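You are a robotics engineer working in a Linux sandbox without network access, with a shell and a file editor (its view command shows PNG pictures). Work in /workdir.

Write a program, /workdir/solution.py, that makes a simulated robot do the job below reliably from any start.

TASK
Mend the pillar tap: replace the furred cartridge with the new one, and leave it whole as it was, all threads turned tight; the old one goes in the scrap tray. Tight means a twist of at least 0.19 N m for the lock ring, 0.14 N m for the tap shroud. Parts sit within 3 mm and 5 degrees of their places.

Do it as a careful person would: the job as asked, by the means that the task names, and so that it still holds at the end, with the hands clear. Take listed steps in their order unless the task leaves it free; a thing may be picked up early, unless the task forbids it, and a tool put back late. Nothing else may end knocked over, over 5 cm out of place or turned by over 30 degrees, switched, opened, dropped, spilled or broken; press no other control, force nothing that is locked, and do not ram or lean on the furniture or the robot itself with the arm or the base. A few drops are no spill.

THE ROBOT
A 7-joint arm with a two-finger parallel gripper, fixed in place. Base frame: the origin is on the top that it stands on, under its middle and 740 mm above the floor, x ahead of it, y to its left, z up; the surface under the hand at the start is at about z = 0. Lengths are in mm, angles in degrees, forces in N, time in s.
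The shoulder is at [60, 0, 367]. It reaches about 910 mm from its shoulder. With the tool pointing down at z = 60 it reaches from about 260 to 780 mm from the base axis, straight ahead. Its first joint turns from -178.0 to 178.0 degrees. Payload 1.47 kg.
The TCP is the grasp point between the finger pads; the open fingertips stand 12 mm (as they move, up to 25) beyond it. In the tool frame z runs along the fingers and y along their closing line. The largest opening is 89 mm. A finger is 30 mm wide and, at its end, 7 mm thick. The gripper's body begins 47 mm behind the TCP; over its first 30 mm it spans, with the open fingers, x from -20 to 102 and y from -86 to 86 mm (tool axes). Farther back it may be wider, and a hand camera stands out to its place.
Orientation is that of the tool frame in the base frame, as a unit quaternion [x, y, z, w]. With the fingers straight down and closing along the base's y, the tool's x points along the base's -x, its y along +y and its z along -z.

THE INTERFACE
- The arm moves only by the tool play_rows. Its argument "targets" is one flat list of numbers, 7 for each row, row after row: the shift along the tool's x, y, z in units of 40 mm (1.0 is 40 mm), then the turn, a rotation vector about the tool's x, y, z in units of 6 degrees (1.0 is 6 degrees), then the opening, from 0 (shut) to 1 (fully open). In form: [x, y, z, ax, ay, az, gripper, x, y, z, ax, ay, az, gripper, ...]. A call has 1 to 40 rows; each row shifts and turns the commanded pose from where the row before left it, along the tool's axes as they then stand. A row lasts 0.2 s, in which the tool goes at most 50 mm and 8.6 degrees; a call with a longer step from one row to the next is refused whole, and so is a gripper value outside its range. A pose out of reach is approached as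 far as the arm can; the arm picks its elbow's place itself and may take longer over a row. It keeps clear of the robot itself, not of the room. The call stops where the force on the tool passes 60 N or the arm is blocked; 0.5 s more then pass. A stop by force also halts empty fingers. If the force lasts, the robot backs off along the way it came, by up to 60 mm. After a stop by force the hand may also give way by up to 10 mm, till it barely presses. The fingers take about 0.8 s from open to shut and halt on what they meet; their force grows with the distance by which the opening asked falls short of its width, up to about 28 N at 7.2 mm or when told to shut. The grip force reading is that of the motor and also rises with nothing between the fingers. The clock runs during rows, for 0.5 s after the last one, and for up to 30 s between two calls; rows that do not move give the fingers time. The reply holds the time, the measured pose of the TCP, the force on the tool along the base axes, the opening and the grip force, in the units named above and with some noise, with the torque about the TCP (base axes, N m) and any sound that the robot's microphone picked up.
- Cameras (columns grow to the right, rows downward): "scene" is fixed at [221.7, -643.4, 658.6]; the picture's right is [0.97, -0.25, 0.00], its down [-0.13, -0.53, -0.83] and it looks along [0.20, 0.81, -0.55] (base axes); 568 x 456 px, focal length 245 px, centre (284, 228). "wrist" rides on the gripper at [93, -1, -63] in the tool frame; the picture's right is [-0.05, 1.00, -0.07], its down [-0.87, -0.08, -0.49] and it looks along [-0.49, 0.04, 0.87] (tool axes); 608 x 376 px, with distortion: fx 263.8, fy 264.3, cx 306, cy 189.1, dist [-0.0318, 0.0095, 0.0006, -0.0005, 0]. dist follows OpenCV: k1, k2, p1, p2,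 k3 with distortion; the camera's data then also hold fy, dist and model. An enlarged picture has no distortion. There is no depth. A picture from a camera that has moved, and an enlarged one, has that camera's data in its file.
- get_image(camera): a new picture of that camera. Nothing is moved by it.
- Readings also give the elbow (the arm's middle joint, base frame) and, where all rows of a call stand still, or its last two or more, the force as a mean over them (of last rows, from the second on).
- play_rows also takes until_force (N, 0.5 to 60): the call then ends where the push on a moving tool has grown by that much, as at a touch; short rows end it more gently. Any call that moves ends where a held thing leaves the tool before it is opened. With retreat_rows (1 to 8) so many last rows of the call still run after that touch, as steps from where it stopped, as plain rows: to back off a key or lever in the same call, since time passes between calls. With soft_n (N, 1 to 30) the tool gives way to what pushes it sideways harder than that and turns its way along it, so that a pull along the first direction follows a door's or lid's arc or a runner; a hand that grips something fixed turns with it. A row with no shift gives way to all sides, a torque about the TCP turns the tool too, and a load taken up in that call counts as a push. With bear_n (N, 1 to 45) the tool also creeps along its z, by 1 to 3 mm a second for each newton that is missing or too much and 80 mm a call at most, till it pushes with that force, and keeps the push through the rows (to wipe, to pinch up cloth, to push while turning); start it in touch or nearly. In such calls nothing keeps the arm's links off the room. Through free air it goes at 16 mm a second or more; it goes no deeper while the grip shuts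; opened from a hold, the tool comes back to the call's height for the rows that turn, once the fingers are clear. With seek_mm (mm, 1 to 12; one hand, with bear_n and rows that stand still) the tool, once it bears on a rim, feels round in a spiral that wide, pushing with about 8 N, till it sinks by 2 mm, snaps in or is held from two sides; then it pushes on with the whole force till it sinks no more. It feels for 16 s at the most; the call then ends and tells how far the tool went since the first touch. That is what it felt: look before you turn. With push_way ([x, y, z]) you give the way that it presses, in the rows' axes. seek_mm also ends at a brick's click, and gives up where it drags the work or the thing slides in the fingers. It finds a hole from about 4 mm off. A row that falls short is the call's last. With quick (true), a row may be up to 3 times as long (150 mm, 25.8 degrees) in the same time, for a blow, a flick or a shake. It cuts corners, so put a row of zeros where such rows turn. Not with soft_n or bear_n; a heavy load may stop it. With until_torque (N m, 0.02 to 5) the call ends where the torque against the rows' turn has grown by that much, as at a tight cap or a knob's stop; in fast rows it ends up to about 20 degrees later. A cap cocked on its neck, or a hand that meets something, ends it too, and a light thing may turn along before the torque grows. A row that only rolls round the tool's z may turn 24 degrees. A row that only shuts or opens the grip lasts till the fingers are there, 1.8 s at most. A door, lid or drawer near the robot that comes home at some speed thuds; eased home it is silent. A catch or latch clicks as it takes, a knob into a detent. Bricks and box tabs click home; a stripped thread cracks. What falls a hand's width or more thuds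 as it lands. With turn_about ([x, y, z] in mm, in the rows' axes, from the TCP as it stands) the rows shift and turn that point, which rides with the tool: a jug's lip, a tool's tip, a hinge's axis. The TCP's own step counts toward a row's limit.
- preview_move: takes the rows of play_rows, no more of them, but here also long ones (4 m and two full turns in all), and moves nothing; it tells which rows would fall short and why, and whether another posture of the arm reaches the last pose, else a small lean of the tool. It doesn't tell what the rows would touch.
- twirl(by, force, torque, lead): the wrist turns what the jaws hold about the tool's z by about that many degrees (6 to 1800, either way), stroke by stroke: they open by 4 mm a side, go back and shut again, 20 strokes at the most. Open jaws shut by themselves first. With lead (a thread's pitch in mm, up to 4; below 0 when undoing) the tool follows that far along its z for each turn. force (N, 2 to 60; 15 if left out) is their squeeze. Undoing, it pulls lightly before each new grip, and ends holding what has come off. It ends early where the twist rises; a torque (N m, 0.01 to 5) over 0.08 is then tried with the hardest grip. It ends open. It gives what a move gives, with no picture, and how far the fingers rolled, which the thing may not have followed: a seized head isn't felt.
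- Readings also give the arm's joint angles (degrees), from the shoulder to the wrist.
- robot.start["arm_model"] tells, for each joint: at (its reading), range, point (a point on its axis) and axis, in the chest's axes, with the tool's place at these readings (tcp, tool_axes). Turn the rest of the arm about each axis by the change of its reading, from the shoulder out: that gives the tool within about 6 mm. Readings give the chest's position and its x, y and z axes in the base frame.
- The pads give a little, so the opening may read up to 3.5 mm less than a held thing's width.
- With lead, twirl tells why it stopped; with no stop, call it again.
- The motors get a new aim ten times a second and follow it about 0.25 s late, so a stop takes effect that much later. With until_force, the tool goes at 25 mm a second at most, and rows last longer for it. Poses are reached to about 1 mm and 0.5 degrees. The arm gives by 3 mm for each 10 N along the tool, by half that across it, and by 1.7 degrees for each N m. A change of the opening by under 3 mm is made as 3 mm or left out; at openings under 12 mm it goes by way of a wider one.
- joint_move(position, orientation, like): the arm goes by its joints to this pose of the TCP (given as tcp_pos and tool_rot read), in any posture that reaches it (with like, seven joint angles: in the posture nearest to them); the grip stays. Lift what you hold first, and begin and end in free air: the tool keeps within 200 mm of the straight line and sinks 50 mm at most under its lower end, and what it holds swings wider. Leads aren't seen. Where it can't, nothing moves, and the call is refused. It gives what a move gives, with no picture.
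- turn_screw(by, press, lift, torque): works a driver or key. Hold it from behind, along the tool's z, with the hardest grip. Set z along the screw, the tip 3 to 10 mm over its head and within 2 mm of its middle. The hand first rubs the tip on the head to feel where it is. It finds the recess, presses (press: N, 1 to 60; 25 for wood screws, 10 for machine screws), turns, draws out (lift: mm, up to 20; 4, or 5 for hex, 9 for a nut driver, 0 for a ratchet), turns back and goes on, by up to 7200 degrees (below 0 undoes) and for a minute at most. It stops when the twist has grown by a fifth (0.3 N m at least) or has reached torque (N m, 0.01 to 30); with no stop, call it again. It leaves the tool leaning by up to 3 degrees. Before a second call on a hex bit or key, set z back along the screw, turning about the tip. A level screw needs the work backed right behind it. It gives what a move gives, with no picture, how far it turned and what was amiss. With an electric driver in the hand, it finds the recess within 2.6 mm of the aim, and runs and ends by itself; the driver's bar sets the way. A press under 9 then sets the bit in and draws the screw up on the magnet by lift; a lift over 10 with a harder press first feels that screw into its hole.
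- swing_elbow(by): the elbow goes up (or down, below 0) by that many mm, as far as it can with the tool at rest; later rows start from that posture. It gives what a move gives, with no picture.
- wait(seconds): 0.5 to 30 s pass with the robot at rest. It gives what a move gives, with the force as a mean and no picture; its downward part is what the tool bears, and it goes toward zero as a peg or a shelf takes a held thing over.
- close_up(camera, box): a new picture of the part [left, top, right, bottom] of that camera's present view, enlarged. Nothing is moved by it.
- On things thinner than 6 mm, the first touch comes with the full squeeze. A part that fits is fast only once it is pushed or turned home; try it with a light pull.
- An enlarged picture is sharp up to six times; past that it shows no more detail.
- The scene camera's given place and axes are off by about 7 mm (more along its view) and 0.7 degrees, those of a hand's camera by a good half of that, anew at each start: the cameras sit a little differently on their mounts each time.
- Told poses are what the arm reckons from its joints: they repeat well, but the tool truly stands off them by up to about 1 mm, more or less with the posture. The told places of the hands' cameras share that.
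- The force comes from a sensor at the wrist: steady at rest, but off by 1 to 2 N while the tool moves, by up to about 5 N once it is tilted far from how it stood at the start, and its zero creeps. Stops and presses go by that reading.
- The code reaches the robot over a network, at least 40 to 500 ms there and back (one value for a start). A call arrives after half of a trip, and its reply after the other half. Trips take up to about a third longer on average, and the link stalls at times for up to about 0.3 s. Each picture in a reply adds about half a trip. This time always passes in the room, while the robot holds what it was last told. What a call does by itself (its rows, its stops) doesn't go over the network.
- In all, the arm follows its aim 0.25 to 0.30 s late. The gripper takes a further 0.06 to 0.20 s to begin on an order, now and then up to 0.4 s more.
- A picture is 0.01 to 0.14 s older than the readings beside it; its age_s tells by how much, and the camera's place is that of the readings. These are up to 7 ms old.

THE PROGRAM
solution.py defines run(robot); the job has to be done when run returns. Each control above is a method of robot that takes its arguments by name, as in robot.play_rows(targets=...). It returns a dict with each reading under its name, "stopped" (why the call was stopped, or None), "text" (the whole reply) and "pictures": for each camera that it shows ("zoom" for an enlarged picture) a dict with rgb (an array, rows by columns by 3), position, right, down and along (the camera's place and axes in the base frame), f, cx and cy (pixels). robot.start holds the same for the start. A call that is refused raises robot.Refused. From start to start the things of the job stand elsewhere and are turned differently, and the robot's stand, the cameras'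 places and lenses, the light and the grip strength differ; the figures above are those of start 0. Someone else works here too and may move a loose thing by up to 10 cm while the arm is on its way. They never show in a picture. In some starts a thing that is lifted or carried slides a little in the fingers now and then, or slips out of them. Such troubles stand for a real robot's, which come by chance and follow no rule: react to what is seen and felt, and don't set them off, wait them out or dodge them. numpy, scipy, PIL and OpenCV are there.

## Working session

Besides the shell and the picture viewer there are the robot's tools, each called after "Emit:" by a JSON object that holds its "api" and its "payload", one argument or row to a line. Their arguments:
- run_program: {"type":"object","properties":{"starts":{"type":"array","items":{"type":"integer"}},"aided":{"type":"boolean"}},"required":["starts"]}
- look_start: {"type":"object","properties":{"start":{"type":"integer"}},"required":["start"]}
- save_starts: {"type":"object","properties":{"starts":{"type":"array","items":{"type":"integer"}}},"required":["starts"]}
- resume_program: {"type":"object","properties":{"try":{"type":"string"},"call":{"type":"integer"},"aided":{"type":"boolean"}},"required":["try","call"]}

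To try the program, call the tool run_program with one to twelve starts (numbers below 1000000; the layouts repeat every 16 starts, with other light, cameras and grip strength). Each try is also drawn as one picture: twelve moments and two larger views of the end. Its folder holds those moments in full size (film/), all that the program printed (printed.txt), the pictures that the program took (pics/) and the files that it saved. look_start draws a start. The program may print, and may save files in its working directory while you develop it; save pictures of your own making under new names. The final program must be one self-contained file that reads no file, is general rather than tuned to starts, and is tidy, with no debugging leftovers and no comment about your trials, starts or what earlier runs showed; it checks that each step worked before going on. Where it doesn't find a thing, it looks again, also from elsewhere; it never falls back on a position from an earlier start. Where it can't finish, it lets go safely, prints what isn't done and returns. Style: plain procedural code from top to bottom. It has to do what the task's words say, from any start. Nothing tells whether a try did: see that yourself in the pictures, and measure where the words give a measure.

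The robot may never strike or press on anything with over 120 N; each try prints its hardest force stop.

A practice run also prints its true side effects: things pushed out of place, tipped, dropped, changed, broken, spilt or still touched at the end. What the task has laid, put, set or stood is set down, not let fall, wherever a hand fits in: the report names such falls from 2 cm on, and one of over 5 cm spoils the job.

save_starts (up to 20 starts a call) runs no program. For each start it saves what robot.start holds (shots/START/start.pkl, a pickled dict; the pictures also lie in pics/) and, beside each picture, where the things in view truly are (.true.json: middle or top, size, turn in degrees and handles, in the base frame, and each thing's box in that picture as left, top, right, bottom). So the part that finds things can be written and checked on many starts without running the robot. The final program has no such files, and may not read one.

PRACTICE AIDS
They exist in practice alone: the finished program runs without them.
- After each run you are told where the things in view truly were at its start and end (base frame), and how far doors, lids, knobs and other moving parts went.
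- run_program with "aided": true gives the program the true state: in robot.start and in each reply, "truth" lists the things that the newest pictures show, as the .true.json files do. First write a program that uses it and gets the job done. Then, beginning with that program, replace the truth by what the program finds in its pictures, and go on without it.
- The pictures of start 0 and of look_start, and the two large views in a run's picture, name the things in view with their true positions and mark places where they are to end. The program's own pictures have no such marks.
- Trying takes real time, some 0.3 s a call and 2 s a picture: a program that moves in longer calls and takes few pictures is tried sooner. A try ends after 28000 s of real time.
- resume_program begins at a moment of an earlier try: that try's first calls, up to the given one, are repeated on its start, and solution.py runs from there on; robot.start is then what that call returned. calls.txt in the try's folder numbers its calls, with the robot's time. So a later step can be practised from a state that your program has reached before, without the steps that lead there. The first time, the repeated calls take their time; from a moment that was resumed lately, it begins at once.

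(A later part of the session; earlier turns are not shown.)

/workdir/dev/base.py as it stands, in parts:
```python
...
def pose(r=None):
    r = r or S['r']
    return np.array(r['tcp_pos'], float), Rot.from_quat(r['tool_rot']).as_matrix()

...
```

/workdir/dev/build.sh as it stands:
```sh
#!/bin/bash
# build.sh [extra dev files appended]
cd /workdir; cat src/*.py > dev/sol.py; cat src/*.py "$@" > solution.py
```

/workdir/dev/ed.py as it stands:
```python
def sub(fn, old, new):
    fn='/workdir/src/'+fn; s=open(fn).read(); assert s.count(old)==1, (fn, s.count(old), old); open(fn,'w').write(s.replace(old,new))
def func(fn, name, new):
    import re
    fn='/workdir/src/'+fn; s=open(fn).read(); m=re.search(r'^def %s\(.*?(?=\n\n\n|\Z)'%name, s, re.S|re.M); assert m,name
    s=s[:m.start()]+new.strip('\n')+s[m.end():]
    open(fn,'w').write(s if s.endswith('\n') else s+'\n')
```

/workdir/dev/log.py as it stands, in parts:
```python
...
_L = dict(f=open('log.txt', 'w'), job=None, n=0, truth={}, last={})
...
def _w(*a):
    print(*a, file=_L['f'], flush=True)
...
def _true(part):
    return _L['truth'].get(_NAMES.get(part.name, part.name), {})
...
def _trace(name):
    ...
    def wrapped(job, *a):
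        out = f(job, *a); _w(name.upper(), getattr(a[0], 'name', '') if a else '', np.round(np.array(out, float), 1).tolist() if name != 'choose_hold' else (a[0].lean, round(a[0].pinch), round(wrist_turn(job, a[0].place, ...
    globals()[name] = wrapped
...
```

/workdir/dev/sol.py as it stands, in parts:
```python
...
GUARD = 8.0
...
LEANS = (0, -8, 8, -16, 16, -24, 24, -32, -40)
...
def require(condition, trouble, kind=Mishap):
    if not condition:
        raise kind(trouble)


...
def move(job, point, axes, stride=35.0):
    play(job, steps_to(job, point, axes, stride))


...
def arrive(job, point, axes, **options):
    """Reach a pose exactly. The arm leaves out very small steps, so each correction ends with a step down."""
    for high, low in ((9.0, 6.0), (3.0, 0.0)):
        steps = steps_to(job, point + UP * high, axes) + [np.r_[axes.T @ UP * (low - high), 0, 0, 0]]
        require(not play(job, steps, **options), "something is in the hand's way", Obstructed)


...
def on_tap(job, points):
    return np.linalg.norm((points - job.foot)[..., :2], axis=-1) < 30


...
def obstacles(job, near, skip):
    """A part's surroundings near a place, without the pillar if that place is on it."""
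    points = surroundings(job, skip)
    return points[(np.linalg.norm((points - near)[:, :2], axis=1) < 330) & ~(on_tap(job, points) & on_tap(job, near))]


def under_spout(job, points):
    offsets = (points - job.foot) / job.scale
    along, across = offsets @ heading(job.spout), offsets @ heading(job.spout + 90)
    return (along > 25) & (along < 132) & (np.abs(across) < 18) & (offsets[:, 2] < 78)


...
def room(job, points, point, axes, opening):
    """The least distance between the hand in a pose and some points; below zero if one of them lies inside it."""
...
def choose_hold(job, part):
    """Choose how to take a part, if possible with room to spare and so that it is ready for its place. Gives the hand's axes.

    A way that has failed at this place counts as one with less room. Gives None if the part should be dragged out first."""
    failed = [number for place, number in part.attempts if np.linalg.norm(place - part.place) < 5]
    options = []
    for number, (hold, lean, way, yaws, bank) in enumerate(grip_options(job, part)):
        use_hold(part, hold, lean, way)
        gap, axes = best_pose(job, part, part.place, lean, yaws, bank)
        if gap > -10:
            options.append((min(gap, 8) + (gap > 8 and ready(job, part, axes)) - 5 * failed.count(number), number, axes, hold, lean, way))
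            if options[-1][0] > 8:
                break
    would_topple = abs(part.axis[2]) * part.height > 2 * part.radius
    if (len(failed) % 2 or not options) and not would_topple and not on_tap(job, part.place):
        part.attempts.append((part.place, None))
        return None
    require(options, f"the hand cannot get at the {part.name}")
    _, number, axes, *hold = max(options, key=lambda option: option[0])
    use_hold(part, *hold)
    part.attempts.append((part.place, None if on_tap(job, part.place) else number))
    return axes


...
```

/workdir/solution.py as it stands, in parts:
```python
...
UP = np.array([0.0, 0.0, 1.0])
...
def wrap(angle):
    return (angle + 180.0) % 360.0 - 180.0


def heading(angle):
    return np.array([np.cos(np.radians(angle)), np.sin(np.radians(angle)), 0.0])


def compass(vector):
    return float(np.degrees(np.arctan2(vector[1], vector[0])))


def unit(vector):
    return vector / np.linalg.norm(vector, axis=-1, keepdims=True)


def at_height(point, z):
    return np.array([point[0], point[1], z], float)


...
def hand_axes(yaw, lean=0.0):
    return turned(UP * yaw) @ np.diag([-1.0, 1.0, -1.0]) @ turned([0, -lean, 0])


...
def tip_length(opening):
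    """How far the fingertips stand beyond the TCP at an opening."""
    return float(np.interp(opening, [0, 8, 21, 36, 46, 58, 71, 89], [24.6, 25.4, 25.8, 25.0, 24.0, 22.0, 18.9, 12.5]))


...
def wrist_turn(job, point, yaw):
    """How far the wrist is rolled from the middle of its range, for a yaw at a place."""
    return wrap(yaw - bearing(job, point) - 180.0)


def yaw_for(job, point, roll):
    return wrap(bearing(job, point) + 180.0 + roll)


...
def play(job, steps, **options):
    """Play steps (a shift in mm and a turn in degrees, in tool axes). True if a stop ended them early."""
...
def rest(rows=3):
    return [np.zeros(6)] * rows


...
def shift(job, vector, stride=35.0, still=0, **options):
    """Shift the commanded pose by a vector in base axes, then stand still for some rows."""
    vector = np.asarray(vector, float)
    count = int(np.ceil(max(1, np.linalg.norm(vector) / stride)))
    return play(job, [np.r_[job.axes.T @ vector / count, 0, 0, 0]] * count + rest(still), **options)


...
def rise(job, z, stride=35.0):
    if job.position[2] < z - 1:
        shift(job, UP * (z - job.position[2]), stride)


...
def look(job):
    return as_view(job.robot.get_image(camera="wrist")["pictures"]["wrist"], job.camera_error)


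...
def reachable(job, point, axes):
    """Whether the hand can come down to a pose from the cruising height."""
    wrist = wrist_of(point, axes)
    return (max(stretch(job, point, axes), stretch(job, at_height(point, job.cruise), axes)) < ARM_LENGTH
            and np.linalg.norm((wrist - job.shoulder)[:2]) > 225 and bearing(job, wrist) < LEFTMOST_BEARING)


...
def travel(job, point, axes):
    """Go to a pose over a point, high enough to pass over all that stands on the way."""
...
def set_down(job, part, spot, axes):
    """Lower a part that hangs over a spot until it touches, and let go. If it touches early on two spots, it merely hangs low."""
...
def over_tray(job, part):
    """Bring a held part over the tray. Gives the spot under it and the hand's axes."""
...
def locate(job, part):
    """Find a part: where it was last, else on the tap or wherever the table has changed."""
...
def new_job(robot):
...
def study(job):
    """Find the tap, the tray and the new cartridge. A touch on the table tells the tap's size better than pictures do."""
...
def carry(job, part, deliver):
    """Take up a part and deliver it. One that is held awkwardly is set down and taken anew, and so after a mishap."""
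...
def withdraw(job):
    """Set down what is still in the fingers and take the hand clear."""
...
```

```bash
cd /workdir && cat > dev/e24.py <<'EOF'


def _say(job, part, tag):
    rise(job, job.cruise); look(job); play(job, rest(1)); t = _true(part); c = np.array(t['centre'])
    if part is job.new:
        T = _L['truth']['scrap tray']; o = c - T['centre']; a = T['yaw']
    else:
        o = c - heading(t['yaw'] - 90) * 17 - job.foot; a = job.lever
    s = '%s %s (%.0f %.0f) yaw %.0f tilt %d' % (tag, part.name[:4], o @ heading(a), o @ heading(a + 90), wrap(t['yaw'] - 90 - a), t['tilt']); print(s); _w(s)
    return t, c
_drag_out = drag_out
def drag_out(job, part):
    _drag_out(job, part); _say(job, part, 'DRAGGED')
def _push(job, start, way, length, lean):
    yaws = [compass(way) + 180] if lean else [compass(way) + 90, compass(way) - 90]
    yaw = min(yaws, key=lambda y: abs(wrist_turn(job, start, y))); yaw = yaw_for(job, start, np.clip(wrist_turn(job, start, yaw), -140, 140))
    axes = hand_axes(yaw, lean); p = start - axes[:, 2] * tip_length(0); job.opening = 14 if lean else 0
    if not reachable(job, p, axes): print('no push'); return
    travel(job, p, axes); shift(job, p - job.position, until_force=8); shift(job, way * length, 2, until_force=5)
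    play(job, rest(5)); shift(job, -way * (length if lean else 3), 6)
def _run(robot):
    job = new_job(robot); study(job); part = job.new
    rng = np.random.default_rng(int(abs(job.camera.f) * 1000) + 6)
    carry(job, job.head, park)
    try:
        carry(job, part, lambda job, part: None)
        spot, axes = over_tray(job, part); look(job); play(job, rest(1)); T = _L['truth']['scrap tray']
        k = int(rng.integers(2)); fall = heading(T['yaw'] + 90 * k); way = heading(T['yaw'] + 90 * k + rng.choice([90, -90]))
        mid = at_height(T['centre'], spot[2]); set_down(job, part, mid - fall * 32, axes)
        _push(job, mid - fall * 50 + UP * 52, fall, 40, 0); t, c = _say(job, part, 'toppled')
        _push(job, at_height(c, spot[2] + 5) - way * 21 - fall * 10, way, T['size'][1 - k] / 2 - 9 - (c - mid) @ way, 0); t, c = _say(job, part, 'staged')
        part.place = at_height(c, job.foot[2]); n = _L['n']; carry(job, part, park); print('recovered cartridge', _L['n'] - n)
    except RuntimeError as e:
        print('FAILED', e); job.held = None; rise(job, job.cruise)
    part = job.head; locate(job, part)
    goal = job.foot + (heading(job.lever) * 70 + heading(job.lever + 90) * rng.uniform(0, 55)) * job.scale
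    way = unit(goal - part.place); _push(job, part.place - way * 40 + UP * 14, way, np.linalg.norm(goal - part.place) + 8, -36); t, c = _say(job, part, 'staged')
    part.place = goal; n = _L['n']; carry(job, part, park); print('recovered head', _L['n'] - n)
    withdraw(job)
EOF
dev/build.sh dev/log.py dev/e24.py; python3 -m py_compile solution.py && echo built
```

```text
built
```

Emit:
{"api": "run_program", "payload": {
  "starts": [0,1,5,7,14,15],
  "aided": true
}}

```text
start 0: the program ran to its end; ended at 387 s after 186 calls; force stops 0; side effects: none; picture: runs/049_start0/film.png
truly, at the start (base frame, mm): new cartridge middle [614.0, 179.0, 32.0], turned -95.0 degrees; tap shroud middle [468.0, 89.0, 128.0], turned 137.0 degrees; tap head middle [465.0, 72.0, 162.0], turned -10.0 degrees; scrap tray top [652.0, 56.0, 4.0], turned 122.0 degrees; shampoo flask middle [277.0, -57.0, 60.0], turned -4.0 degrees; scrap tray middle [652.0, 56.0, 11.0], turned 122.0 degrees
truly, at the end (base frame, mm): new cartridge middle [390.0, 9.0, 11.0], turned 20.0 degrees; lock ring middle [468.0, 89.0, 129.0], turned -10.0 degrees; tap shroud middle [468.0, 89.0, 128.0], turned 137.0 degrees; tap head middle [479.0, 2.0, 17.0], turned -42.0 degrees; furred cartridge middle [469.0, 89.0, 133.0], turned -10.0 degrees; scrap tray top [652.0, 56.0, 4.0], turned 122.0 degrees; shampoo flask middle [277.0, -57.0, 60.0], turned -4.0 degrees; scrap tray middle [652.0, 56.0, 11.0], turned 122.0 degrees; leaflet middle [571.0, 366.0, 132.0], turned -8.0 degrees
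FAILED the new cartridge slipped
staged head (69 34) yaw -32 tilt 0
Trying again, as something is in the hand's way
FAILED TypeError("'NoneType' object is not subscriptable") ['carry', 'wrapped', 'yaw_of'] 95

start 1: the program ran to its end; ended at 593 s after 270 calls; force stops 0; side effects: none; picture: runs/049_start1/film.png
truly, at the start (base frame, mm): new cartridge middle [462.0, 184.0, 25.0], turned -49.0 degrees; tap shroud middle [364.0, 108.0, 122.0], turned 98.0 degrees; tap head middle [367.0, 91.0, 157.0], turned 10.0 degrees; scrap tray top [546.0, 108.0, -3.0], turned -14.0 degrees; shampoo flask middle [293.0, -141.0, 53.0], turned -17.0 degrees; scrap tray middle [546.0, 108.0, 6.0], turned -14.0 degrees
truly, at the end (base frame, mm): new cartridge middle [565.0, -123.0, 3.0], turned -173.0 degrees; tap shroud middle [364.0, 108.0, 122.0], turned 98.0 degrees; tap head middle [441.0, -79.0, 10.0], turned -9.0 degrees; furred cartridge middle [365.0, 108.0, 127.0], turned 10.0 degrees; scrap tray top [540.0, 99.0, -3.0], turned -14.0 degrees; shampoo flask middle [293.0, -141.0, 53.0], turned -17.0 degrees; scrap tray middle [540.0, 99.0, 6.0], turned -14.0 degrees
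toppled new  (-5 -0) yaw -176 tilt 90
staged new  (-5 -34) yaw -180 tilt 90
Trying again, as the new cartridge slipped
recovered cartridge 45
staged head (150 -17) yaw -12 tilt 0
Trying again, as the head slipped
recovered head 88

start 5: the program ran to its end; ended at 445 s after 202 calls; force stops 0; side effects: none; picture: runs/049_start5/film.png
truly, at the start (base frame, mm): new cartridge middle [333.0, 347.0, 24.0], turned 176.0 degrees; tap shroud middle [340.0, 269.0, 124.0], turned -150.0 degrees; tap head middle [350.0, 254.0, 159.0], turned 33.0 degrees; scrap tray top [529.0, 336.0, -5.0], turned -75.0 degrees; shampoo flask middle [298.0, 54.0, 51.0], turned 10.0 degrees
truly, at the end (base frame, mm): new cartridge middle [544.0, 280.0, 6.0], turned 105.0 degrees; tap shroud middle [340.0, 269.0, 124.0], turned -150.0 degrees; tap head middle [407.0, 131.0, 9.0], turned -7.0 degrees; furred cartridge middle [340.0, 270.0, 129.0], turned 33.0 degrees; scrap tray top [533.0, 326.0, -5.0], turned -74.0 degrees; scrap tray middle [533.0, 326.0, 4.0], turned -74.0 degrees; shampoo flask middle [298.0, 54.0, 51.0], turned 10.0 degrees; leaflet middle [217.0, 502.0, 121.0], turned 43.0 degrees
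toppled new  (4 1) yaw 86 tilt 90
staged new  (49 -2) yaw 89 tilt 90
Trying again, as something is in the hand's way
FAILED TypeError("'NoneType' object is not subscriptable") ['carry', 'wrapped', 'yaw_of'] 95

start 7: the program ran to its end; ended at 482 s after 209 calls; force stops 0; side effects: none; picture: runs/049_start7/film.png
truly, at the start (base frame, mm): new cartridge middle [391.0, 44.0, 29.0], turned 56.0 degrees; tap shroud middle [438.0, -16.0, 122.0], turned 36.0 degrees; tap head middle [436.0, -33.0, 156.0], turned -5.0 degrees; scrap tray top [574.0, 40.0, 2.0], turned -114.0 degrees; leaflet middle [544.0, 263.0, 134.0], turned -6.0 degrees; hand wash flask middle [228.0, 179.0, 58.0], turned 64.0 degrees; scrap tray middle [574.0, 40.0, 11.0], turned -114.0 degrees
truly, at the end (base frame, mm): new cartridge middle [554.0, -15.0, 12.0], turned 62.0 degrees; tap shroud middle [438.0, -16.0, 122.0], turned 36.0 degrees; tap head middle [400.0, -174.0, 15.0], turned 5.0 degrees; furred cartridge middle [438.0, -16.0, 127.0], turned -5.0 degrees; scrap tray top [574.0, 33.0, 2.0], turned -118.0 degrees; scrap tray middle [574.0, 33.0, 11.0], turned -118.0 degrees; leaflet middle [544.0, 263.0, 134.0], turned -6.0 degrees; shampoo flask middle [308.0, -258.0, 58.0], turned -31.0 degrees; hand wash flask middle [228.0, 179.0, 58.0], turned 64.0 degrees
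Trying again, as the new cartridge slipped
toppled new  (2 4) yaw 87 tilt 90
staged new  (52 3) yaw 90 tilt 90
Trying again, as something is in the hand's way
FAILED TypeError("'NoneType' object is not subscriptable") ['carry', 'wrapped', 'yaw_of'] 95

start 14: the program ran to its end; ended at 281 s after 155 calls; force stops 0; side effects: none; picture: runs/049_start14/film.png
truly, at the start (base frame, mm): new cartridge middle [315.0, -324.0, 28.0], turned -162.0 degrees; tap shroud middle [434.0, -279.0, 125.0], turned -155.0 degrees; tap head middle [437.0, -261.0, 160.0], turned 169.0 degrees; scrap tray top [192.0, -306.0, -1.0], turned 151.0 degrees
truly, at the end (base frame, mm): new cartridge middle [306.0, -59.0, 6.0], turned 46.0 degrees; tap shroud middle [434.0, -279.0, 125.0], turned -155.0 degrees; tap head middle [467.0, -122.0, 12.0], turned 168.0 degrees; furred cartridge middle [434.0, -279.0, 130.0], turned 169.0 degrees; scrap tray top [193.0, -307.0, -1.0], turned 151.0 degrees; shampoo flask middle [601.0, -119.0, 55.0], turned -144.0 degrees
FAILED something is under the new cartridge
staged head (72 4) yaw -26 tilt 0
recovered head 27

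start 15: the program ran to its end; ended at 364 s after 214 calls; force stops 0; side effects: green flask tipped; new cartridge on the floor; green flask was pushed out of place; picture: runs/049_start15/film.png
truly, at the start (base frame, mm): new cartridge middle [459.0, 294.0, 28.0], turned -40.0 degrees; tap shroud middle [436.0, 373.0, 127.0], turned -73.0 degrees; tap head middle [426.0, 388.0, 163.0], turned -148.0 degrees; scrap tray top [280.0, 351.0, -1.0], turned 83.0 degrees; leaflet middle [466.0, 89.0, 118.0], turned -161.0 degrees
truly, at the end (base frame, mm): tap shroud middle [436.0, 373.0, 127.0], turned -73.0 degrees; tap head middle [327.0, 592.0, 12.0], turned 175.0 degrees; scrap tray top [280.0, 351.0, -1.0], turned 83.0 degrees; scrap tray middle [280.0, 351.0, 7.0], turned 83.0 degrees
FAILED something is under the new cartridge
no push
staged head (148 -10) yaw -24 tilt 0
recovered head 56
```

```bash
cd /workdir && grep -E "shampoo|thud" runs/049_start15/log.txt | sed -E 's/ F \[.*J \[[^]]*\]//' | cut -c1-260 | head -8; sed -i "s/if name != 'choose_hold' else (a\[0\].lean/if name != 'choose_hold' else 'DRAG' if out is None else (a[0].lean/" dev/log.py
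python3 - <<'EOF'
s=open('/workdir/dev/e24.py').read()
s=s.replace("k = int(rng.integers(2)); fall","k = 1; fall").replace("mid - fall * 32, axes","mid - fall * 24, axes").replace("mid - fall * 50 + UP * 52, fall, 40, 0","mid - fall * 42 + UP * 52, fall, 36, 0")
s=s.replace("print('FAILED', e); job.held = None; rise(job, job.cruise)","print('FAILED', e); withdraw(job)").replace("rng.uniform(0, 55)","rng.uniform(25, 55)")
s=s.replace("- 9 - (c - mid) @ way","- 15 - (c - mid) @ way")
open('/workdir/dev/e24.py','w').write(s)
EOF
dev/build.sh dev/log.py dev/e24.py; python3 -m py_compile solution.py && echo built
```

```text
#2 4 _run>study>study_tap>find_dot>confirm_dot>move p [431.4, 382.4, 341.5] y-74.0 w 88.8   | scrap tray [280, 351, 7] y83 t0; shampoo flask [422, 629, 55] y-121 t0; hand wash flask [717, 394, 55] y-128 t0
#171 294 _run>carry>locate>changed_places>survey_again>survey_again>go_round>move p [312.2, 354.2, 386.2] y8.7 w 88.8 thud, thud  | new cartridge [385, 735, 6] y76 t90
#174 298 _run>carry>locate>changed_places>survey_again>survey_again>go_round>move p [379.2, 485.8, 386.1] y-63.1 w 88.8 thud, thud, thud  | new cartridge [512, 867, -734] y85 t90
#187 314 _run>carry>locate>sight_part>sight_part>travel>move p [364.8, 481.3, 238.8] y117.9 w 88.8   | shampoo flask [517, 814, 20] y69 t90
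built
```

Emit:
{"api": "run_program", "payload": {
  "starts": [0,5,7,9,14,6],
  "aided": true
}}

```text
start 0: the program ran to its end; ended at 2633 s after 1368 calls; force stops 0; side effects: none; picture: runs/050_start0/film.png
truly, at the start (base frame, mm): new cartridge middle [614.0, 179.0, 32.0], turned -95.0 degrees; tap shroud middle [468.0, 89.0, 128.0], turned 137.0 degrees; tap head middle [465.0, 72.0, 162.0], turned -10.0 degrees; scrap tray top [652.0, 56.0, 4.0], turned 122.0 degrees; shampoo flask middle [277.0, -57.0, 60.0], turned -4.0 degrees; scrap tray middle [652.0, 56.0, 11.0], turned 122.0 degrees
truly, at the end (base frame, mm): new cartridge middle [592.0, -162.0, 11.0], turned -7.0 degrees; tap shroud middle [468.0, 89.0, 128.0], turned 137.0 degrees; tap head middle [475.0, -111.0, 17.0], turned -54.0 degrees; furred cartridge middle [469.0, 89.0, 133.0], turned -10.0 degrees; scrap tray top [659.0, 70.0, 4.0], turned 126.0 degrees; shampoo flask middle [277.0, -57.0, 60.0], turned -4.0 degrees; scrap tray middle [659.0, 70.0, 11.0], turned 126.0 degrees
toppled new  (-8 14) yaw 133 tilt 77
staged new  (46 14) yaw -106 tilt 77
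Trying again, as the new cartridge is no longer where it was
Trying again, as nothing was met on the way down
Trying again, as the new cartridge is no longer where it was
DRAGGED new  (35 12) yaw 78 tilt 77
Trying again, as the new cartridge is no longer where it was
DRAGGED new  (24 14) yaw -93 tilt 78
Trying again, as the new cartridge is no longer where it was
DRAGGED new  (12 18) yaw -141 tilt 77
Trying again, as the new cartridge is no longer where it was
DRAGGED new  (26 7) yaw -125 tilt 90
recovered cartridge 1138
staged head (69 37) yaw -34 tilt 0
Trying again, as something is in the hand's way
DRAGGED head (94 11) yaw -34 tilt 0
recovered head 84

start 5: the program ran to its end; ended at 1339 s after 638 calls; force stops 0; side effects: none; picture: runs/050_start5/film.png
truly, at the start (base frame, mm): new cartridge middle [333.0, 347.0, 24.0], turned 176.0 degrees; tap shroud middle [340.0, 269.0, 124.0], turned -150.0 degrees; tap head middle [350.0, 254.0, 159.0], turned 33.0 degrees; scrap tray top [529.0, 336.0, -5.0], turned -75.0 degrees; shampoo flask middle [298.0, 54.0, 51.0], turned 10.0 degrees
truly, at the end (base frame, mm): new cartridge middle [591.0, 129.0, 2.0], turned 14.0 degrees; tap shroud middle [340.0, 269.0, 124.0], turned -150.0 degrees; tap head middle [393.0, 156.0, 9.0], turned -110.0 degrees; furred cartridge middle [340.0, 270.0, 129.0], turned 33.0 degrees; scrap tray top [542.0, 313.0, -5.0], turned -73.0 degrees; shampoo flask middle [298.0, 54.0, 51.0], turned 10.0 degrees; scrap tray middle [542.0, 313.0, 4.0], turned -73.0 degrees
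toppled new  (6 6) yaw 84 tilt 90
staged new  (49 5) yaw 87 tilt 90
Trying again, as something is in the hand's way
recovered cartridge 66
staged head (72 46) yaw -40 tilt 0
Trying again, as something is in the hand's way
DRAGGED head (77 48) yaw -58 tilt 0
Trying again, as something is in the hand's way
Trying again, as nothing was met on the way down
DRAGGED head (89 67) yaw -117 tilt 0
DRAGGED head (103 66) yaw -136 tilt 0
recovered head 394

start 7: the program ran to its end; ended at 2282 s after 1157 calls; force stops 1, the hardest at 66 N; side effects: scrap tray tipped; picture: runs/050_start7/film.png
truly, at the start (base frame, mm): new cartridge middle [391.0, 44.0, 29.0], turned 56.0 degrees; tap shroud middle [438.0, -16.0, 122.0], turned 36.0 degrees; tap head middle [436.0, -33.0, 156.0], turned -5.0 degrees; scrap tray top [574.0, 40.0, 2.0], turned -114.0 degrees; leaflet middle [544.0, 263.0, 134.0], turned -6.0 degrees; hand wash flask middle [228.0, 179.0, 58.0], turned 64.0 degrees; scrap tray middle [574.0, 40.0, 11.0], turned -114.0 degrees
truly, at the end (base frame, mm): new cartridge middle [558.0, -255.0, 8.0], turned 153.0 degrees; tap shroud middle [438.0, -16.0, 122.0], turned 36.0 degrees; scrap tray top [369.0, -176.0, 33.0], turned 61.0 degrees; hand wash flask middle [228.0, 179.0, 58.0], turned 64.0 degrees
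toppled new  (-20 -10) yaw 119 tilt 90
staged new  (49 2) yaw 96 tilt 90
Trying again, as something is in the hand's way
Trying again, as nothing was met on the way down
Trying again, as the new cartridge is not to be seen
Trying again, as the new cartridge slipped
recovered cartridge 332
staged head (147 -29) yaw 12 tilt 0
Trying again, as something is in the hand's way
Trying again, as something is in the hand's way
Trying again, as the head is not to be seen
FAILED RuntimeError('the arm was stopped in row 16: the force on the tool passed its limit at 66 N (the readings are from after the stop); the commanded pose is now the measured one') ['carry', 'locate', 'sight_part', 'sight_part', 'travel', 'move', 'play'] 198

start 9: the program ran to its end; ended at 420 s after 194 calls; force stops 0; side effects: none; picture: runs/050_start9/film.png
truly, at the start (base frame, mm): new cartridge middle [494.0, 367.0, 30.0], turned -50.0 degrees; tap shroud middle [505.0, 270.0, 120.0], turned -141.0 degrees; tap head middle [508.0, 254.0, 152.0], turned 11.0 degrees; scrap tray top [717.0, 214.0, 4.0], turned 22.0 degrees; hand wash flask middle [241.0, 388.0, 60.0], turned 48.0 degrees; shampoo flask middle [381.0, 4.0, 60.0], turned 47.0 degrees
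truly, at the end (base frame, mm): new cartridge middle [625.0, -11.0, 10.0], turned -171.0 degrees; tap shroud middle [505.0, 270.0, 120.0], turned -141.0 degrees; tap head middle [521.0, 113.0, 16.0], turned -15.0 degrees; furred cartridge middle [505.0, 270.0, 124.0], turned 11.0 degrees; scrap tray top [717.0, 214.0, 4.0], turned 22.0 degrees; shampoo flask middle [381.0, 4.0, 60.0], turned 47.0 degrees; scrap tray middle [717.0, 214.0, 13.0], turned 22.0 degrees
toppled new  (-4 5) yaw 98 tilt 90
no push
staged new  (-4 5) yaw 98 tilt 90
recovered cartridge 29
staged head (80 25) yaw -29 tilt 0
recovered head 29

start 14: the program ran to its end; ended at 1125 s after 650 calls; force stops 0; side effects: none; picture: runs/050_start14/film.png
truly, at the start (base frame, mm): new cartridge middle [315.0, -324.0, 28.0], turned -162.0 degrees; tap shroud middle [434.0, -279.0, 125.0], turned -155.0 degrees; tap head middle [437.0, -261.0, 160.0], turned 169.0 degrees; scrap tray top [192.0, -306.0, -1.0], turned 151.0 degrees
truly, at the end (base frame, mm): new cartridge middle [644.0, -258.0, 6.0], turned 157.0 degrees; tap shroud middle [434.0, -279.0, 125.0], turned -155.0 degrees; tap head middle [458.0, -127.0, 12.0], turned -125.0 degrees; furred cartridge middle [434.0, -279.0, 130.0], turned 169.0 degrees; scrap tray top [169.0, -311.0, -1.0], turned 151.0 degrees; shampoo flask middle [601.0, -119.0, 55.0], turned -144.0 degrees
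toppled new  (-3 -1) yaw -86 tilt 90
staged new  (-6 -1) yaw -88 tilt 90
Trying again, as something is in the hand's way
DRAGGED new  (-6 -1) yaw -87 tilt 90
recovered cartridge 85
staged head (71 30) yaw -29 tilt 0
Trying again, as something is in the hand's way
DRAGGED head (72 24) yaw 4 tilt 0
Trying again, as something is in the hand's way
DRAGGED head (82 25) yaw 9 tilt 0
recovered head 419

start 6: the program ran to its end; ended at 4166 s after 2025 calls; force stops 0; side effects: none; picture: runs/050_start6/film.png
truly, at the start (base frame, mm): new cartridge middle [592.0, 31.0, 28.0], turned 161.0 degrees; tap shroud middle [419.0, 78.0, 124.0], turned 162.0 degrees; tap head middle [418.0, 60.0, 158.0], turned -4.0 degrees; scrap tray top [656.0, -21.0, -1.0], turned 84.0 degrees; leaflet middle [539.0, 291.0, 132.0], turned -18.0 degrees
truly, at the end (base frame, mm): new cartridge middle [459.0, -233.0, 6.0], turned -30.0 degrees; tap shroud middle [419.0, 78.0, 124.0], turned 162.0 degrees; tap head middle [393.0, -57.0, 13.0], turned -105.0 degrees; furred cartridge middle [419.0, 78.0, 128.0], turned -4.0 degrees; scrap tray top [641.0, -126.0, -1.0], turned -131.0 degrees; shampoo flask middle [255.0, -156.0, 56.0], turned -7.0 degrees; scrap tray middle [641.0, -126.0, 7.0], turned -131.0 degrees
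toppled new  (-8 14) yaw -49 tilt 77
staged new  (-43 10) yaw -85 tilt 78
Trying again, as the new cartridge is no longer where it was
Trying again, as nothing was met on the way down
Trying again, as something is in the hand's way
Trying again, as something is in the hand's way
Trying again, as the new cartridge is not in the fingers
recovered cartridge 196
staged head (70 45) yaw -37 tilt 0
Trying again, as something is in the hand's way
DRAGGED head (73 51) yaw -60 tilt 0
Trying again, as something is in the hand's way
DRAGGED head (78 45) yaw -71 tilt 0
Trying again, as something is in the hand's way
Trying again, as the head is no longer where it was
Trying again, as something is in the hand's way
Trying again, as the head is no longer where it was
DRAGGED head (96 46) yaw -111 tilt 0
Trying again, as something is in the hand's way
DRAGGED head (126 22) yaw -111 tilt 0
recovered head 1681
```

```bash
cd /workdir && dev/build.sh; grep -hE "^SIGHT.*cartridge.* 7[5-9]$" runs/0[34]*/log.txt | wc -l; grep -lE "^SIGHT.*cartridge.* 7[5-9]$" runs/0[34]*/log.txt; grep -lE "^SIGHT.*cartridge.* 90$" runs/0[34]*/log.txt | wc -l
for r in 050_start7 050_start6; do echo == $r; awk '/^staged new/{f=1} /^staged head/{f=0} f' runs/$r/log.txt | grep -E "stopped|grasp>set_jaws|drag_out>(touch|shift)|CHOOSE|LAST|SIGHT new.*-> 0\.[4-9]|lift_clear" | sed -E 's/ J \[[^]]*\]//; s/_run>carry>//; s/drag_out>drag_out/drag/; s/stopped in row [0-9]+: the (force)[^|]*/STOP /; s/new cartridge/nc/g; s/ +/ /g; s/, /,/g' | cut -c1-190 | head -26; done
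```

```text
0
27
== 050_start7
SIGHT nc [556. -9. -2.] -> 0.68 [556.2 -8.6 2. ] [ 0.96 -0.29 0. ] true [556.0,-9.0,12.0] 73.0 90
CHOOSE_HOLD nc (0,31,74)
#163 383 pick_up>arrive p [564.0,-1.5,39.0] y-107.1 F [-0.9,0.4,3.5] T 0.04 w 70.0 STOP | nc [559,-10,12] y73 t90 in(-9,-3,27); scrap tray [572,37,11] y-113 t0 in(39,-4,28)
SIGHT nc [556. -9. 2.] -> 0.69 [558.6 -9.5 2. ] [ 0.96 -0.29 0. ] true [559.0,-10.0,12.0] 73.0 90
CHOOSE_HOLD nc DRAG
#198 459 drag>touch_down>shift p [563.9,3.6,45.3] y-150.2 F [0.1,0.6,0.2] T 0.04 w 0.0 STOP | nc [558,-10,12] y73 t90 in(-7,9,35)
#199 462 drag>shift p [567.3,16.5,40.7] y-150.2 F [0.1,0.4,0.1] T 0.03 w 0.0 | nc [558,-8,12] y72 t90 in(-16,17,31)
#200 463 drag>shift p [567.1,16.3,56.0] y-150.2 F [0.2,0.5,0.0] T 0.03 w 0.0 | 
#203 468 drag>touch_down>shift p [567.0,9.2,43.8] y-150.8 F [-0.1,0.9,0.6] T 0.03 w 0.0 STOP | nc [559,-9,12] y72 t90 in(-11,12,34)
#204 471 drag>shift p [569.1,22.4,35.3] y-150.9 F [0.2,0.6,0.1] T 0.03 w 0.0 | nc [556,-11,12] y70 t90 in(-24,23,27)
#205 472 drag>shift p [568.5,22.0,50.9] y-151.0 F [0.1,0.4,0.0] T 0.01 w 0.0 | 
#208 478 drag>touch_down>shift p [568.1,15.9,36.6] y-150.8 F [-0.1,0.6,0.0] T 0.04 w 0.0 | 
SIGHT nc [ 447. -160. -2.] -> 0.55 [ 441.4 -153.9 -2. ] [ 0.71 -0.71 0. ] true [441.0,-154.0,9.0] -135.0 90
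CHOOSE_HOLD nc (8,64,-23)
LAST LOOK 0.71 [ 0.5 -0.5 0. ]
#441 912 pick_up>grasp>set_jaws p [465.8,-180.0,28.0] y135.0 F [0.3,1.0,0.9] T 0.01 w 7.6 | nc [441,-155,8] y-135 t90 in(-32,-0,25)
#442 913 pick_up>lift_clear>rise>shift p [466.1,-179.3,57.7] y135.0 F [0.1,0.6,0.7] T 0.02 w 0.0 stopped in row 2: the held thing left the tool; the commanded pose is | nc [444,-157,9] y-137
SIGHT nc [ 466. -179. -2.] -> 0.59 [ 444.4 -156.8 -2. ] [ 0.68 -0.73 0. ] true [444.0,-157.0,9.0] -137.0 90
CHOOSE_HOLD nc (-8,64,155)
LAST LOOK 0.55 [0. 0. 0.]
#470 970 pick_up>grasp>set_jaws p [468.9,-183.5,27.4] y-46.9 F [0.3,0.6,0.8] T 0.02 w 7.6 | nc [444,-157,8] y-137 t90 in(33,-0,24)
#471 971 pick_up>lift_clear>rise>shift p [468.8,-182.9,57.5] y-46.9 F [-0.1,0.3,-0.5] T 0.01 w 7.6 | nc [444,-156,38] y-138 t90 in(33,0,24); scrap tray [366,-167,34] y62 t144
#476 988 park>set_down>touch_down>shift p [541.7,-287.5,27.1] y-117.2 F [0.0,0.6,0.3] T 0.01 w 7.1 STOP | nc [558,-255,8] y158 t91 in(33,-0,24)
#592 1206 _run>_push>shift p [279.5,-285.1,109.3] y-135.1 F [-0.4,0.1,0.3] T -0.01 w 13.6 STOP | shampoo flask [310,-258,58] y-31 t0
#593 1208 _run>_push>shift p [288.0,-276.2,109.9] y-135.1 F [-0.4,0.1,0.2] T -0.02 w 13.6 STOP | shampoo flask [319,-252,58] y-32 t0; scrap tray [371,-177,25] y61 t160
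== 050_start6
SIGHT nc [640. -63. -4.] -> 0.58 [641.4 -63.6 -0.5] [-1. 0.09 0. ] true [640.0,-63.0,16.0] 88.0 78
CHOOSE_HOLD nc (0,32,91)
LAST LOOK 0.64 [-2. -7.5 0. ]
SIGHT nc [641. -64. -0.] -> 0.58 [640.2 -63.8 -0.5] [-1. 0.09 0. ] true [640.0,-63.0,16.0] 88.0 78
CHOOSE_HOLD nc DRAG
#160 357 drag>touch_down>shift p [659.8,-48.4,46.9] y-116.3 F [0.1,0.4,0.7] T 0.01 w 0.0 STOP | scrap tray [656,-22,7] y83 t0 in(27,-15,36)
#161 360 drag>shift p [660.0,-35.5,38.0] y-116.2 F [0.0,0.5,0.5] T 0.01 w 0.0 | nc [641,-64,16] y96 t78 in(-31,-4,26); scrap tray [656,-26,7] y83 t0 in(11,-8,30)
#162 361 drag>shift p [659.7,-35.6,52.8] y-116.4 F [-0.2,0.5,-0.1] T 0.02 w 0.0 | 
#165 367 drag>touch_down>shift p [660.1,-40.7,34.3] y-116.3 F [-0.1,0.6,-0.4] T 0.02 w 0.0 | nc [641,-68,16] y103 t78 in(-30,-5,23); scrap tray [657,-29,7] y83 t0 in(13,-8,26)
SIGHT nc [640. -64. -0.] -> 0.69 [653. -72.4 -0.5] [-0.98 0.17 0. ] true [652.0,-72.0,10.0] 80.0 90
CHOOSE_HOLD nc (0,32,87)
LAST LOOK 0.71 [-0.5 -0.5 0. ]
#185 418 pick_up>arrive p [655.2,-72.3,36.2] y-99.9 F [0.7,0.5,2.6] T 0.0 w 71.2 STOP | nc [654,-69,10] y79 t90 in(3,-2,26); scrap tray [667,-32,7] y80 t0 in(42,5,29)
SIGHT nc [653. -72. -0.] -> 0.68 [652.9 -66.8 -0.5] [-0.98 0.19 0. ] true [653.0,-66.0,10.0] 79.0 90
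CHOOSE_HOLD nc (0,32,85)
LAST LOOK 0.72 [ 0. -0.5 0. ]
#224 497 pick_up>arrive p [655.5,-66.7,30.4] y-100.9 F [0.0,0.8,0.3] T 0.01 w 71.6 STOP | nc [657,-67,10] y79 t90 in(-0,1,20); scrap tray [671,-33,7] y79 t0 in(36,9,24)
SIGHT nc [653. -67. -0.] -> 0.68 [657.9 -67.9 -0.5] [-0.98 0.19 0. ] true [657.0,-67.0,10.0] 79.0 90
CHOOSE_HOLD nc (0,32,85)
LAST LOOK 0.71 [ 0. -0.5 0. ]
#259 576 pick_up>grasp>set_jaws p [659.2,-68.6,29.4] y-100.6 F [0.3,0.6,4.7] T -0.01 w 67.2 | nc [660,-68,10] y80 t90 in(1,1,19); scrap tray [674,-34,7] y80 t0 in(37,8,22)
SIGHT nc [599. -33. -4.] -> 0.66 [603.8 -33. -4.5] [0.99 0.14 0. ] true [604.0,-33.0,6.0] -82.0 90
CHOOSE_HOLD nc (0,26,11)
LAST LOOK 0.72 [ 0. -0.5 0. ]
#314 683 pick_up>grasp>set_jaws p [598.8,-33.7,26.7] y-172.1 F [0.4,0.7,0.6] T 0.01 w 20.8 | nc [603,-32,6] y-82 t90 in(4,-1,21)
#315 685 pick_up>lift_clear>rise>shift p [598.4,-33.6,56.3] y-172.1 F [0.4,0.3,-0.3] T 0.0 w 20.8 | nc [603,-32,35] y-82 t90 in(5,-1,21)
```

```bash
cd /workdir && for r in 050_start0 050_start14 050_start6; do echo == $r; awk '/^staged head/{f=1} f' runs/$r/log.txt | grep -E "stopped|grasp>set_jaws|drag_out>(touch|shift)|CHOOSE|LAST|SIGHT head.*-> 0\.([4-9]|3[5-9])" | grep -v "^#.*| *$" | sed -E 's/ J \[[^]]*\]//; s/_run>carry>//; s/drag_out>drag_out/drag/; s/>shift//; s/ T [-0-9.]+ w [0-9.]+//; s/stopped in row [0-9]+: the (force)[^|]*/STOP /; s/tap head//g; s/ +/ /g; s/, /,/g' | cut -c1-150 | head -$([ $r = 050_start6 ] && echo 30 || echo 12); done
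```

```text
== 050_start0
SIGHT head [493. 14. 0.] -> 0.65 [494.5 14.6 0.1] [0. 0. 1.] lever -34.0 true [482.0,2.0,17.0] -44.0 0
CHOOSE_HOLD head (-40,10,44)
SIGHT head [494. 15. 0.] -> 0.65 [494.5 14.8 0.1] [0. 0. 1.] lever -34.0 true [482.0,2.0,17.0] -44.0 0
CHOOSE_HOLD head DRAG
#1327 2547 drag p [460.8,-9.5,57.7] y-138.7 F [0.9,0.6,3.2] | [475,-3,18] y-44 t8 in(9,4,41)
#1328 2548 drag p [458.5,-9.9,70.6] y-138.8 F [0.4,-0.2,-0.1] | [473,-4,17] y-44 t0 in(7,5,55)
#1332 2556 drag p [454.0,-12.7,58.3] y-139.2 F [1.0,0.2,3.5] | [465,-9,18] y-44 t9 in(5,4,41)
#1333 2557 drag p [452.1,-12.9,70.8] y-139.1 F [0.5,-0.2,-0.1] | [463,-10,17] y-44 t0 in(3,5,55)
#1337 2564 drag p [448.1,-16.9,58.8] y-139.1 F [1.4,0.3,4.4] | [455,-16,18] y-44 t8 in(0,4,41)
#1338 2565 drag p [446.9,-16.9,72.2] y-139.1 F [0.7,-0.2,-0.2] | [452,-18,17] y-44 t0 in(-5,4,55)
SIGHT head [494. 15. 0.] -> 0.63 [464.3 -5.2 0.1] [0. 0. 1.] lever -33.8 true [452.0,-18.0,17.0] -44.0 0
CHOOSE_HOLD head (16,10,-133)
== 050_start14
SIGHT head [ 415. -203. -6.] -> 0.63 [ 414.6 -203.9 -5.5] [0. 0. 1.] lever -27.6 true [427.0,-190.0,12.0] 141.0 0
CHOOSE_HOLD head (16,10,82)
SIGHT head [ 415. -204. -6.] -> 0.62 [ 414.6 -203.9 -5.5] [0. 0. 1.] lever -27.8 true [427.0,-190.0,12.0] 141.0 0
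CHOOSE_HOLD head DRAG
#269 533 drag p [449.3,-176.4,53.7] y31.9 F [0.0,-1.3,5.3] | [432,-186,13] y141 t21 in(14,1,43)
#270 534 drag p [447.2,-175.3,66.1] y31.9 F [-0.6,-0.1,0.0] | [428,-189,12] y154 t0 in(16,-1,57)
#274 540 drag p [453.6,-170.9,52.2] y31.9 F [-0.8,0.7,4.3] | [433,-184,14] y153 t22 in(19,-0,41)
#275 541 drag p [452.6,-170.8,65.0] y32.0 F [-1.0,-0.4,-0.4] | [427,-186,12] y167 t0
#278 545 drag>touch_down p [448.4,-175.7,52.4] y32.0 F [-0.6,-0.5,-0.4] STOP | [427,-187,12] y167 t0 in(18,2,43)
#279 547 drag p [458.9,-166.3,50.6] y32.0 F [-0.4,0.4,3.0] | [433,-182,15] y165 t23 in(25,1,39)
#280 548 drag p [457.5,-166.6,64.7] y32.0 F [-0.7,-0.4,-0.1] | [424,-187,12] y174 t0
SIGHT head [ 415. -204. -6.] -> 0.62 [ 421.1 -205.1 -5.5] [0. 0. 1.] lever 4.2 true [424.0,-187.0,12.0] 174.0 0
== 050_start6
SIGHT head [460. 4. -4.] -> 0.57 [460.1 5.5 -4.5] [0. 0. 1.] lever -37.0 true [448.0,-8.0,13.0] -41.0 0
CHOOSE_HOLD head (-40,10,48)
SIGHT head [460. 5. -4.] -> 0.57 [459.8 5.6 -4.5] [0. 0. 1.] lever -36.8 true [448.0,-8.0,13.0] -41.0 0
SIGHT head [464. 15. -4.] -> 0.57 [460.2 5.5 -4.5] [0. 0. 1.] lever -37.2 true [448.0,-8.0,13.0] -41.0 0
SIGHT head [ 581. -153. -4.] -> 0.36 [ 601.5 -131.2 -0.5] [ 0.75 -0.66 0. ] lever 19.8 true [448.0,-8.0,13.0] -41.0 0
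SIGHT head [116. 282. -4.] -> 0.37 [127.7 255.3 -4.5] [0.26 0.97 0. ] lever -36.6 true [448.0,-8.0,13.0] -41.0 0
CHOOSE_HOLD head DRAG
#541 1179 drag>touch_down p [440.1,-16.9,53.6] y-130.7 F [1.0,0.2,0.9] STOP | [449,-8,13] y-41 t0 in(7,1,42)
#542 1181 drag p [431.5,-27.2,53.5] y-130.5 F [0.6,0.7,5.4] | [444,-13,14] y-40 t21 in(13,0,42)
#543 1182 drag p [429.8,-27.2,67.0] y-130.6 F [0.5,0.1,0.7] | [451,-6,13] y-55 t0
#547 1190 drag p [424.1,-31.7,49.7] y-130.3 F [0.5,0.4,2.0] | [445,-11,14] y-55 t25 in(24,3,39)
#548 1191 drag p [424.2,-31.4,64.1] y-130.3 F [0.6,0.6,0.2] | [451,-5,13] y-59 t0
#551 1197 drag>touch_down p [429.9,-26.8,48.4] y-130.3 F [1.2,0.4,0.5] STOP | [451,-5,13] y-63 t0 in(25,2,39)
#552 1200 drag p [420.4,-36.0,42.7] y-130.3 F [0.3,0.2,1.5] | [447,-9,14] y-62 t17 in(33,3,34)
#553 1201 drag p [419.7,-35.6,58.0] y-130.3 F [0.8,0.6,0.5] | [449,-6,13] y-64 t0
SIGHT head [460. 6. -4.] -> 0.57 [465.5 2.5 -4.5] [0. 0. 1.] lever -59.8 true [449.0,-6.0,13.0] -64.0 0
SIGHT head [470. 15. -4.] -> 0.58 [465.4 2.5 -4.5] [0. 0. 1.] lever -60.4 true [449.0,-6.0,13.0] -64.0 0
SIGHT head [428. -15. -4.] -> 0.46 [465.6 2.5 -4.5] [0. 0. 1.] lever -60.0 true [449.0,-6.0,13.0] -64.0 0
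SIGHT head [ 593. -105. -4.] -> 0.35 [ 601.7 -130.9 -0.5] [ 0.77 -0.64 0. ] lever -174.8 true [449.0,-6.0,13.0] -64.0 0
SIGHT head [ 593. -165. -4.] -> 0.36 [ 600.6 -133.2 -0.5] [ 0.77 -0.64 0. ] lever 19.8 true [449.0,-6.0,13.0] -64.0 0
CHOOSE_HOLD head (-24,10,49)
SIGHT head [465. 2. -4.] -> 0.56 [465.5 2.6 -4.5] [0. 0. 1.] lever -60.0 true [449.0,-6.0,13.0] -64.0 0
SIGHT head [470. 15. -4.] -> 0.58 [465.4 2.3 -4.5] [0. 0. 1.] lever -60.6 true [449.0,-6.0,13.0] -64.0 0
SIGHT head [ 650. -189. -4.] -> 0.35 [ 630.2 -161.7 -0.5] [0.66 0.75 0. ] lever 111.2 true [449.0,-6.0,13.0] -64.0 0
SIGHT head [ 584. -156. -4.] -> 0.37 [ 601.7 -131.5 -0.5] [ 0.73 -0.68 0. ] lever 19.2 true [449.0,-6.0,13.0] -64.0 0
SIGHT head [119. 279. -4.] -> 0.36 [123. 263.9 -4.5] [ 0.97 -0.26 0. ] lever -65.0 true [449.0,-6.0,13.0] -64.0 0
CHOOSE_HOLD head DRAG
#908 1911 drag p [436.3,-30.1,53.9] y-130.9 F [0.7,0.9,4.3] | [445,-10,14] y-62 t21 in(15,-7,42)
#909 1912 drag p [434.2,-29.8,66.7] y-130.9 F [0.9,0.5,0.6] | [444,-5,13] y-58 t0 in(17,-9,57)
#913 1920 drag p [430.9,-34.7,51.5] y-131.0 F [0.8,-0.1,3.2] | [441,-8,14] y-57 t17 in(21,-10,41)
```

```bash
cd /workdir && cat > dev/t.py <<'EOF'
from ed import *
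sub('80_work.py', '''    would_topple = abs(part.axis[2]) * part.height > 2 * part.radius
    if (len(failed) % 2 or not options) and not would_topple and not on_tap(job, part.place):
''', '''    hemmed_in = not options or failed[-1:] != [None] and (failed or all(option[0] < 0 for option in options))
    would_topple = abs(part.axis[2]) * part.height > 2 * part.radius
    if hemmed_in and not would_topple and not on_tap(job, part.place):
''')
func('85_mishap.py', 'drag_out', '''
def pressing_pose(job, part, top, way):
    """The pose (point, axes) with most room and least lean in which the shut fingertips rest on a part's top."""
    points, poses = obstacles(job, top, part), []
    points = points[~under_spout(job, points)]
    for lean in LEANS:
        for roll in range(-150, 151, 10):
            axes = hand_axes(yaw_for(job, top, roll), lean)
            point = top - axes @ [15 * np.sign(lean), 0, tip_length(0)]
            if reachable(job, point, axes):
                gap = min(room(job, points, point + UP * 12, axes, 0), 8)
                poses.append((gap - abs(lean) / 8 + abs(axes[:, 1] @ way), point, axes))
    require(poses, f"the hand cannot get at the {part.name}")
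    return max(poses, key=lambda pose: pose[0])[1:]


def drag_out(job, part):
    """Press lightly on a part that is hemmed in, and slide or roll it toward the open in short strokes."""
    lying = abs(part.axis[2]) < 0.5
    ways = np.array([heading(compass(part.axis) + turn) for turn in range(-90, 270, 180 if lying else 15)])
    way = ways[cKDTree(obstacles(job, part.place, part)[:, :2]).query((part.place + ways * 20)[:, :2])[0].argmax()]
    thickest = part.body[part.body[:, 0].argmax(), 1:].mean() - part.height / 2
    top = part.place + (part.axis * thickest + UP * 2 * part.radius if lying else UP * part.height)
    point, axes = pressing_pose(job, part, top, way)
    entry = point - axes[:, 2] * 90
    job.opening = part.opening = 0
    travel(job, entry, axes)
    arrive(job, entry, axes, until_force=GUARD)
    try:
        for stroke in range(3):
            arrive(job, point + way * 6 * stroke + UP * 7, axes, until_force=GUARD)
            if shift(job, -UP * 12, 1.5, until_force=3):
                shift(job, way * 12, 2, bear_n=4)
            shift(job, UP * 10)
    finally:
        move(job, entry, axes, 15)
''')
EOF
grep -q "def pressing_pose" src/85_mishap.py || python3 dev/t.py; dev/build.sh dev/log.py dev/e24.py; python3 - <<'EOF'
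import sys; sys.path.insert(0,'/workdir/dev')
from sol import *
for lean in (-24,24): print(lean, hand_axes(0,lean)[2,0].round(2), (hand_axes(0,lean)@[15*np.sign(lean),0,24.6])[2].round(1), (hand_axes(0,lean)@[-15*np.sign(lean),0,24.6])[2].round(1))
EOF
```

```text
-24 0.41 -28.6 -16.4
24 -0.41 -28.6 -16.4
```

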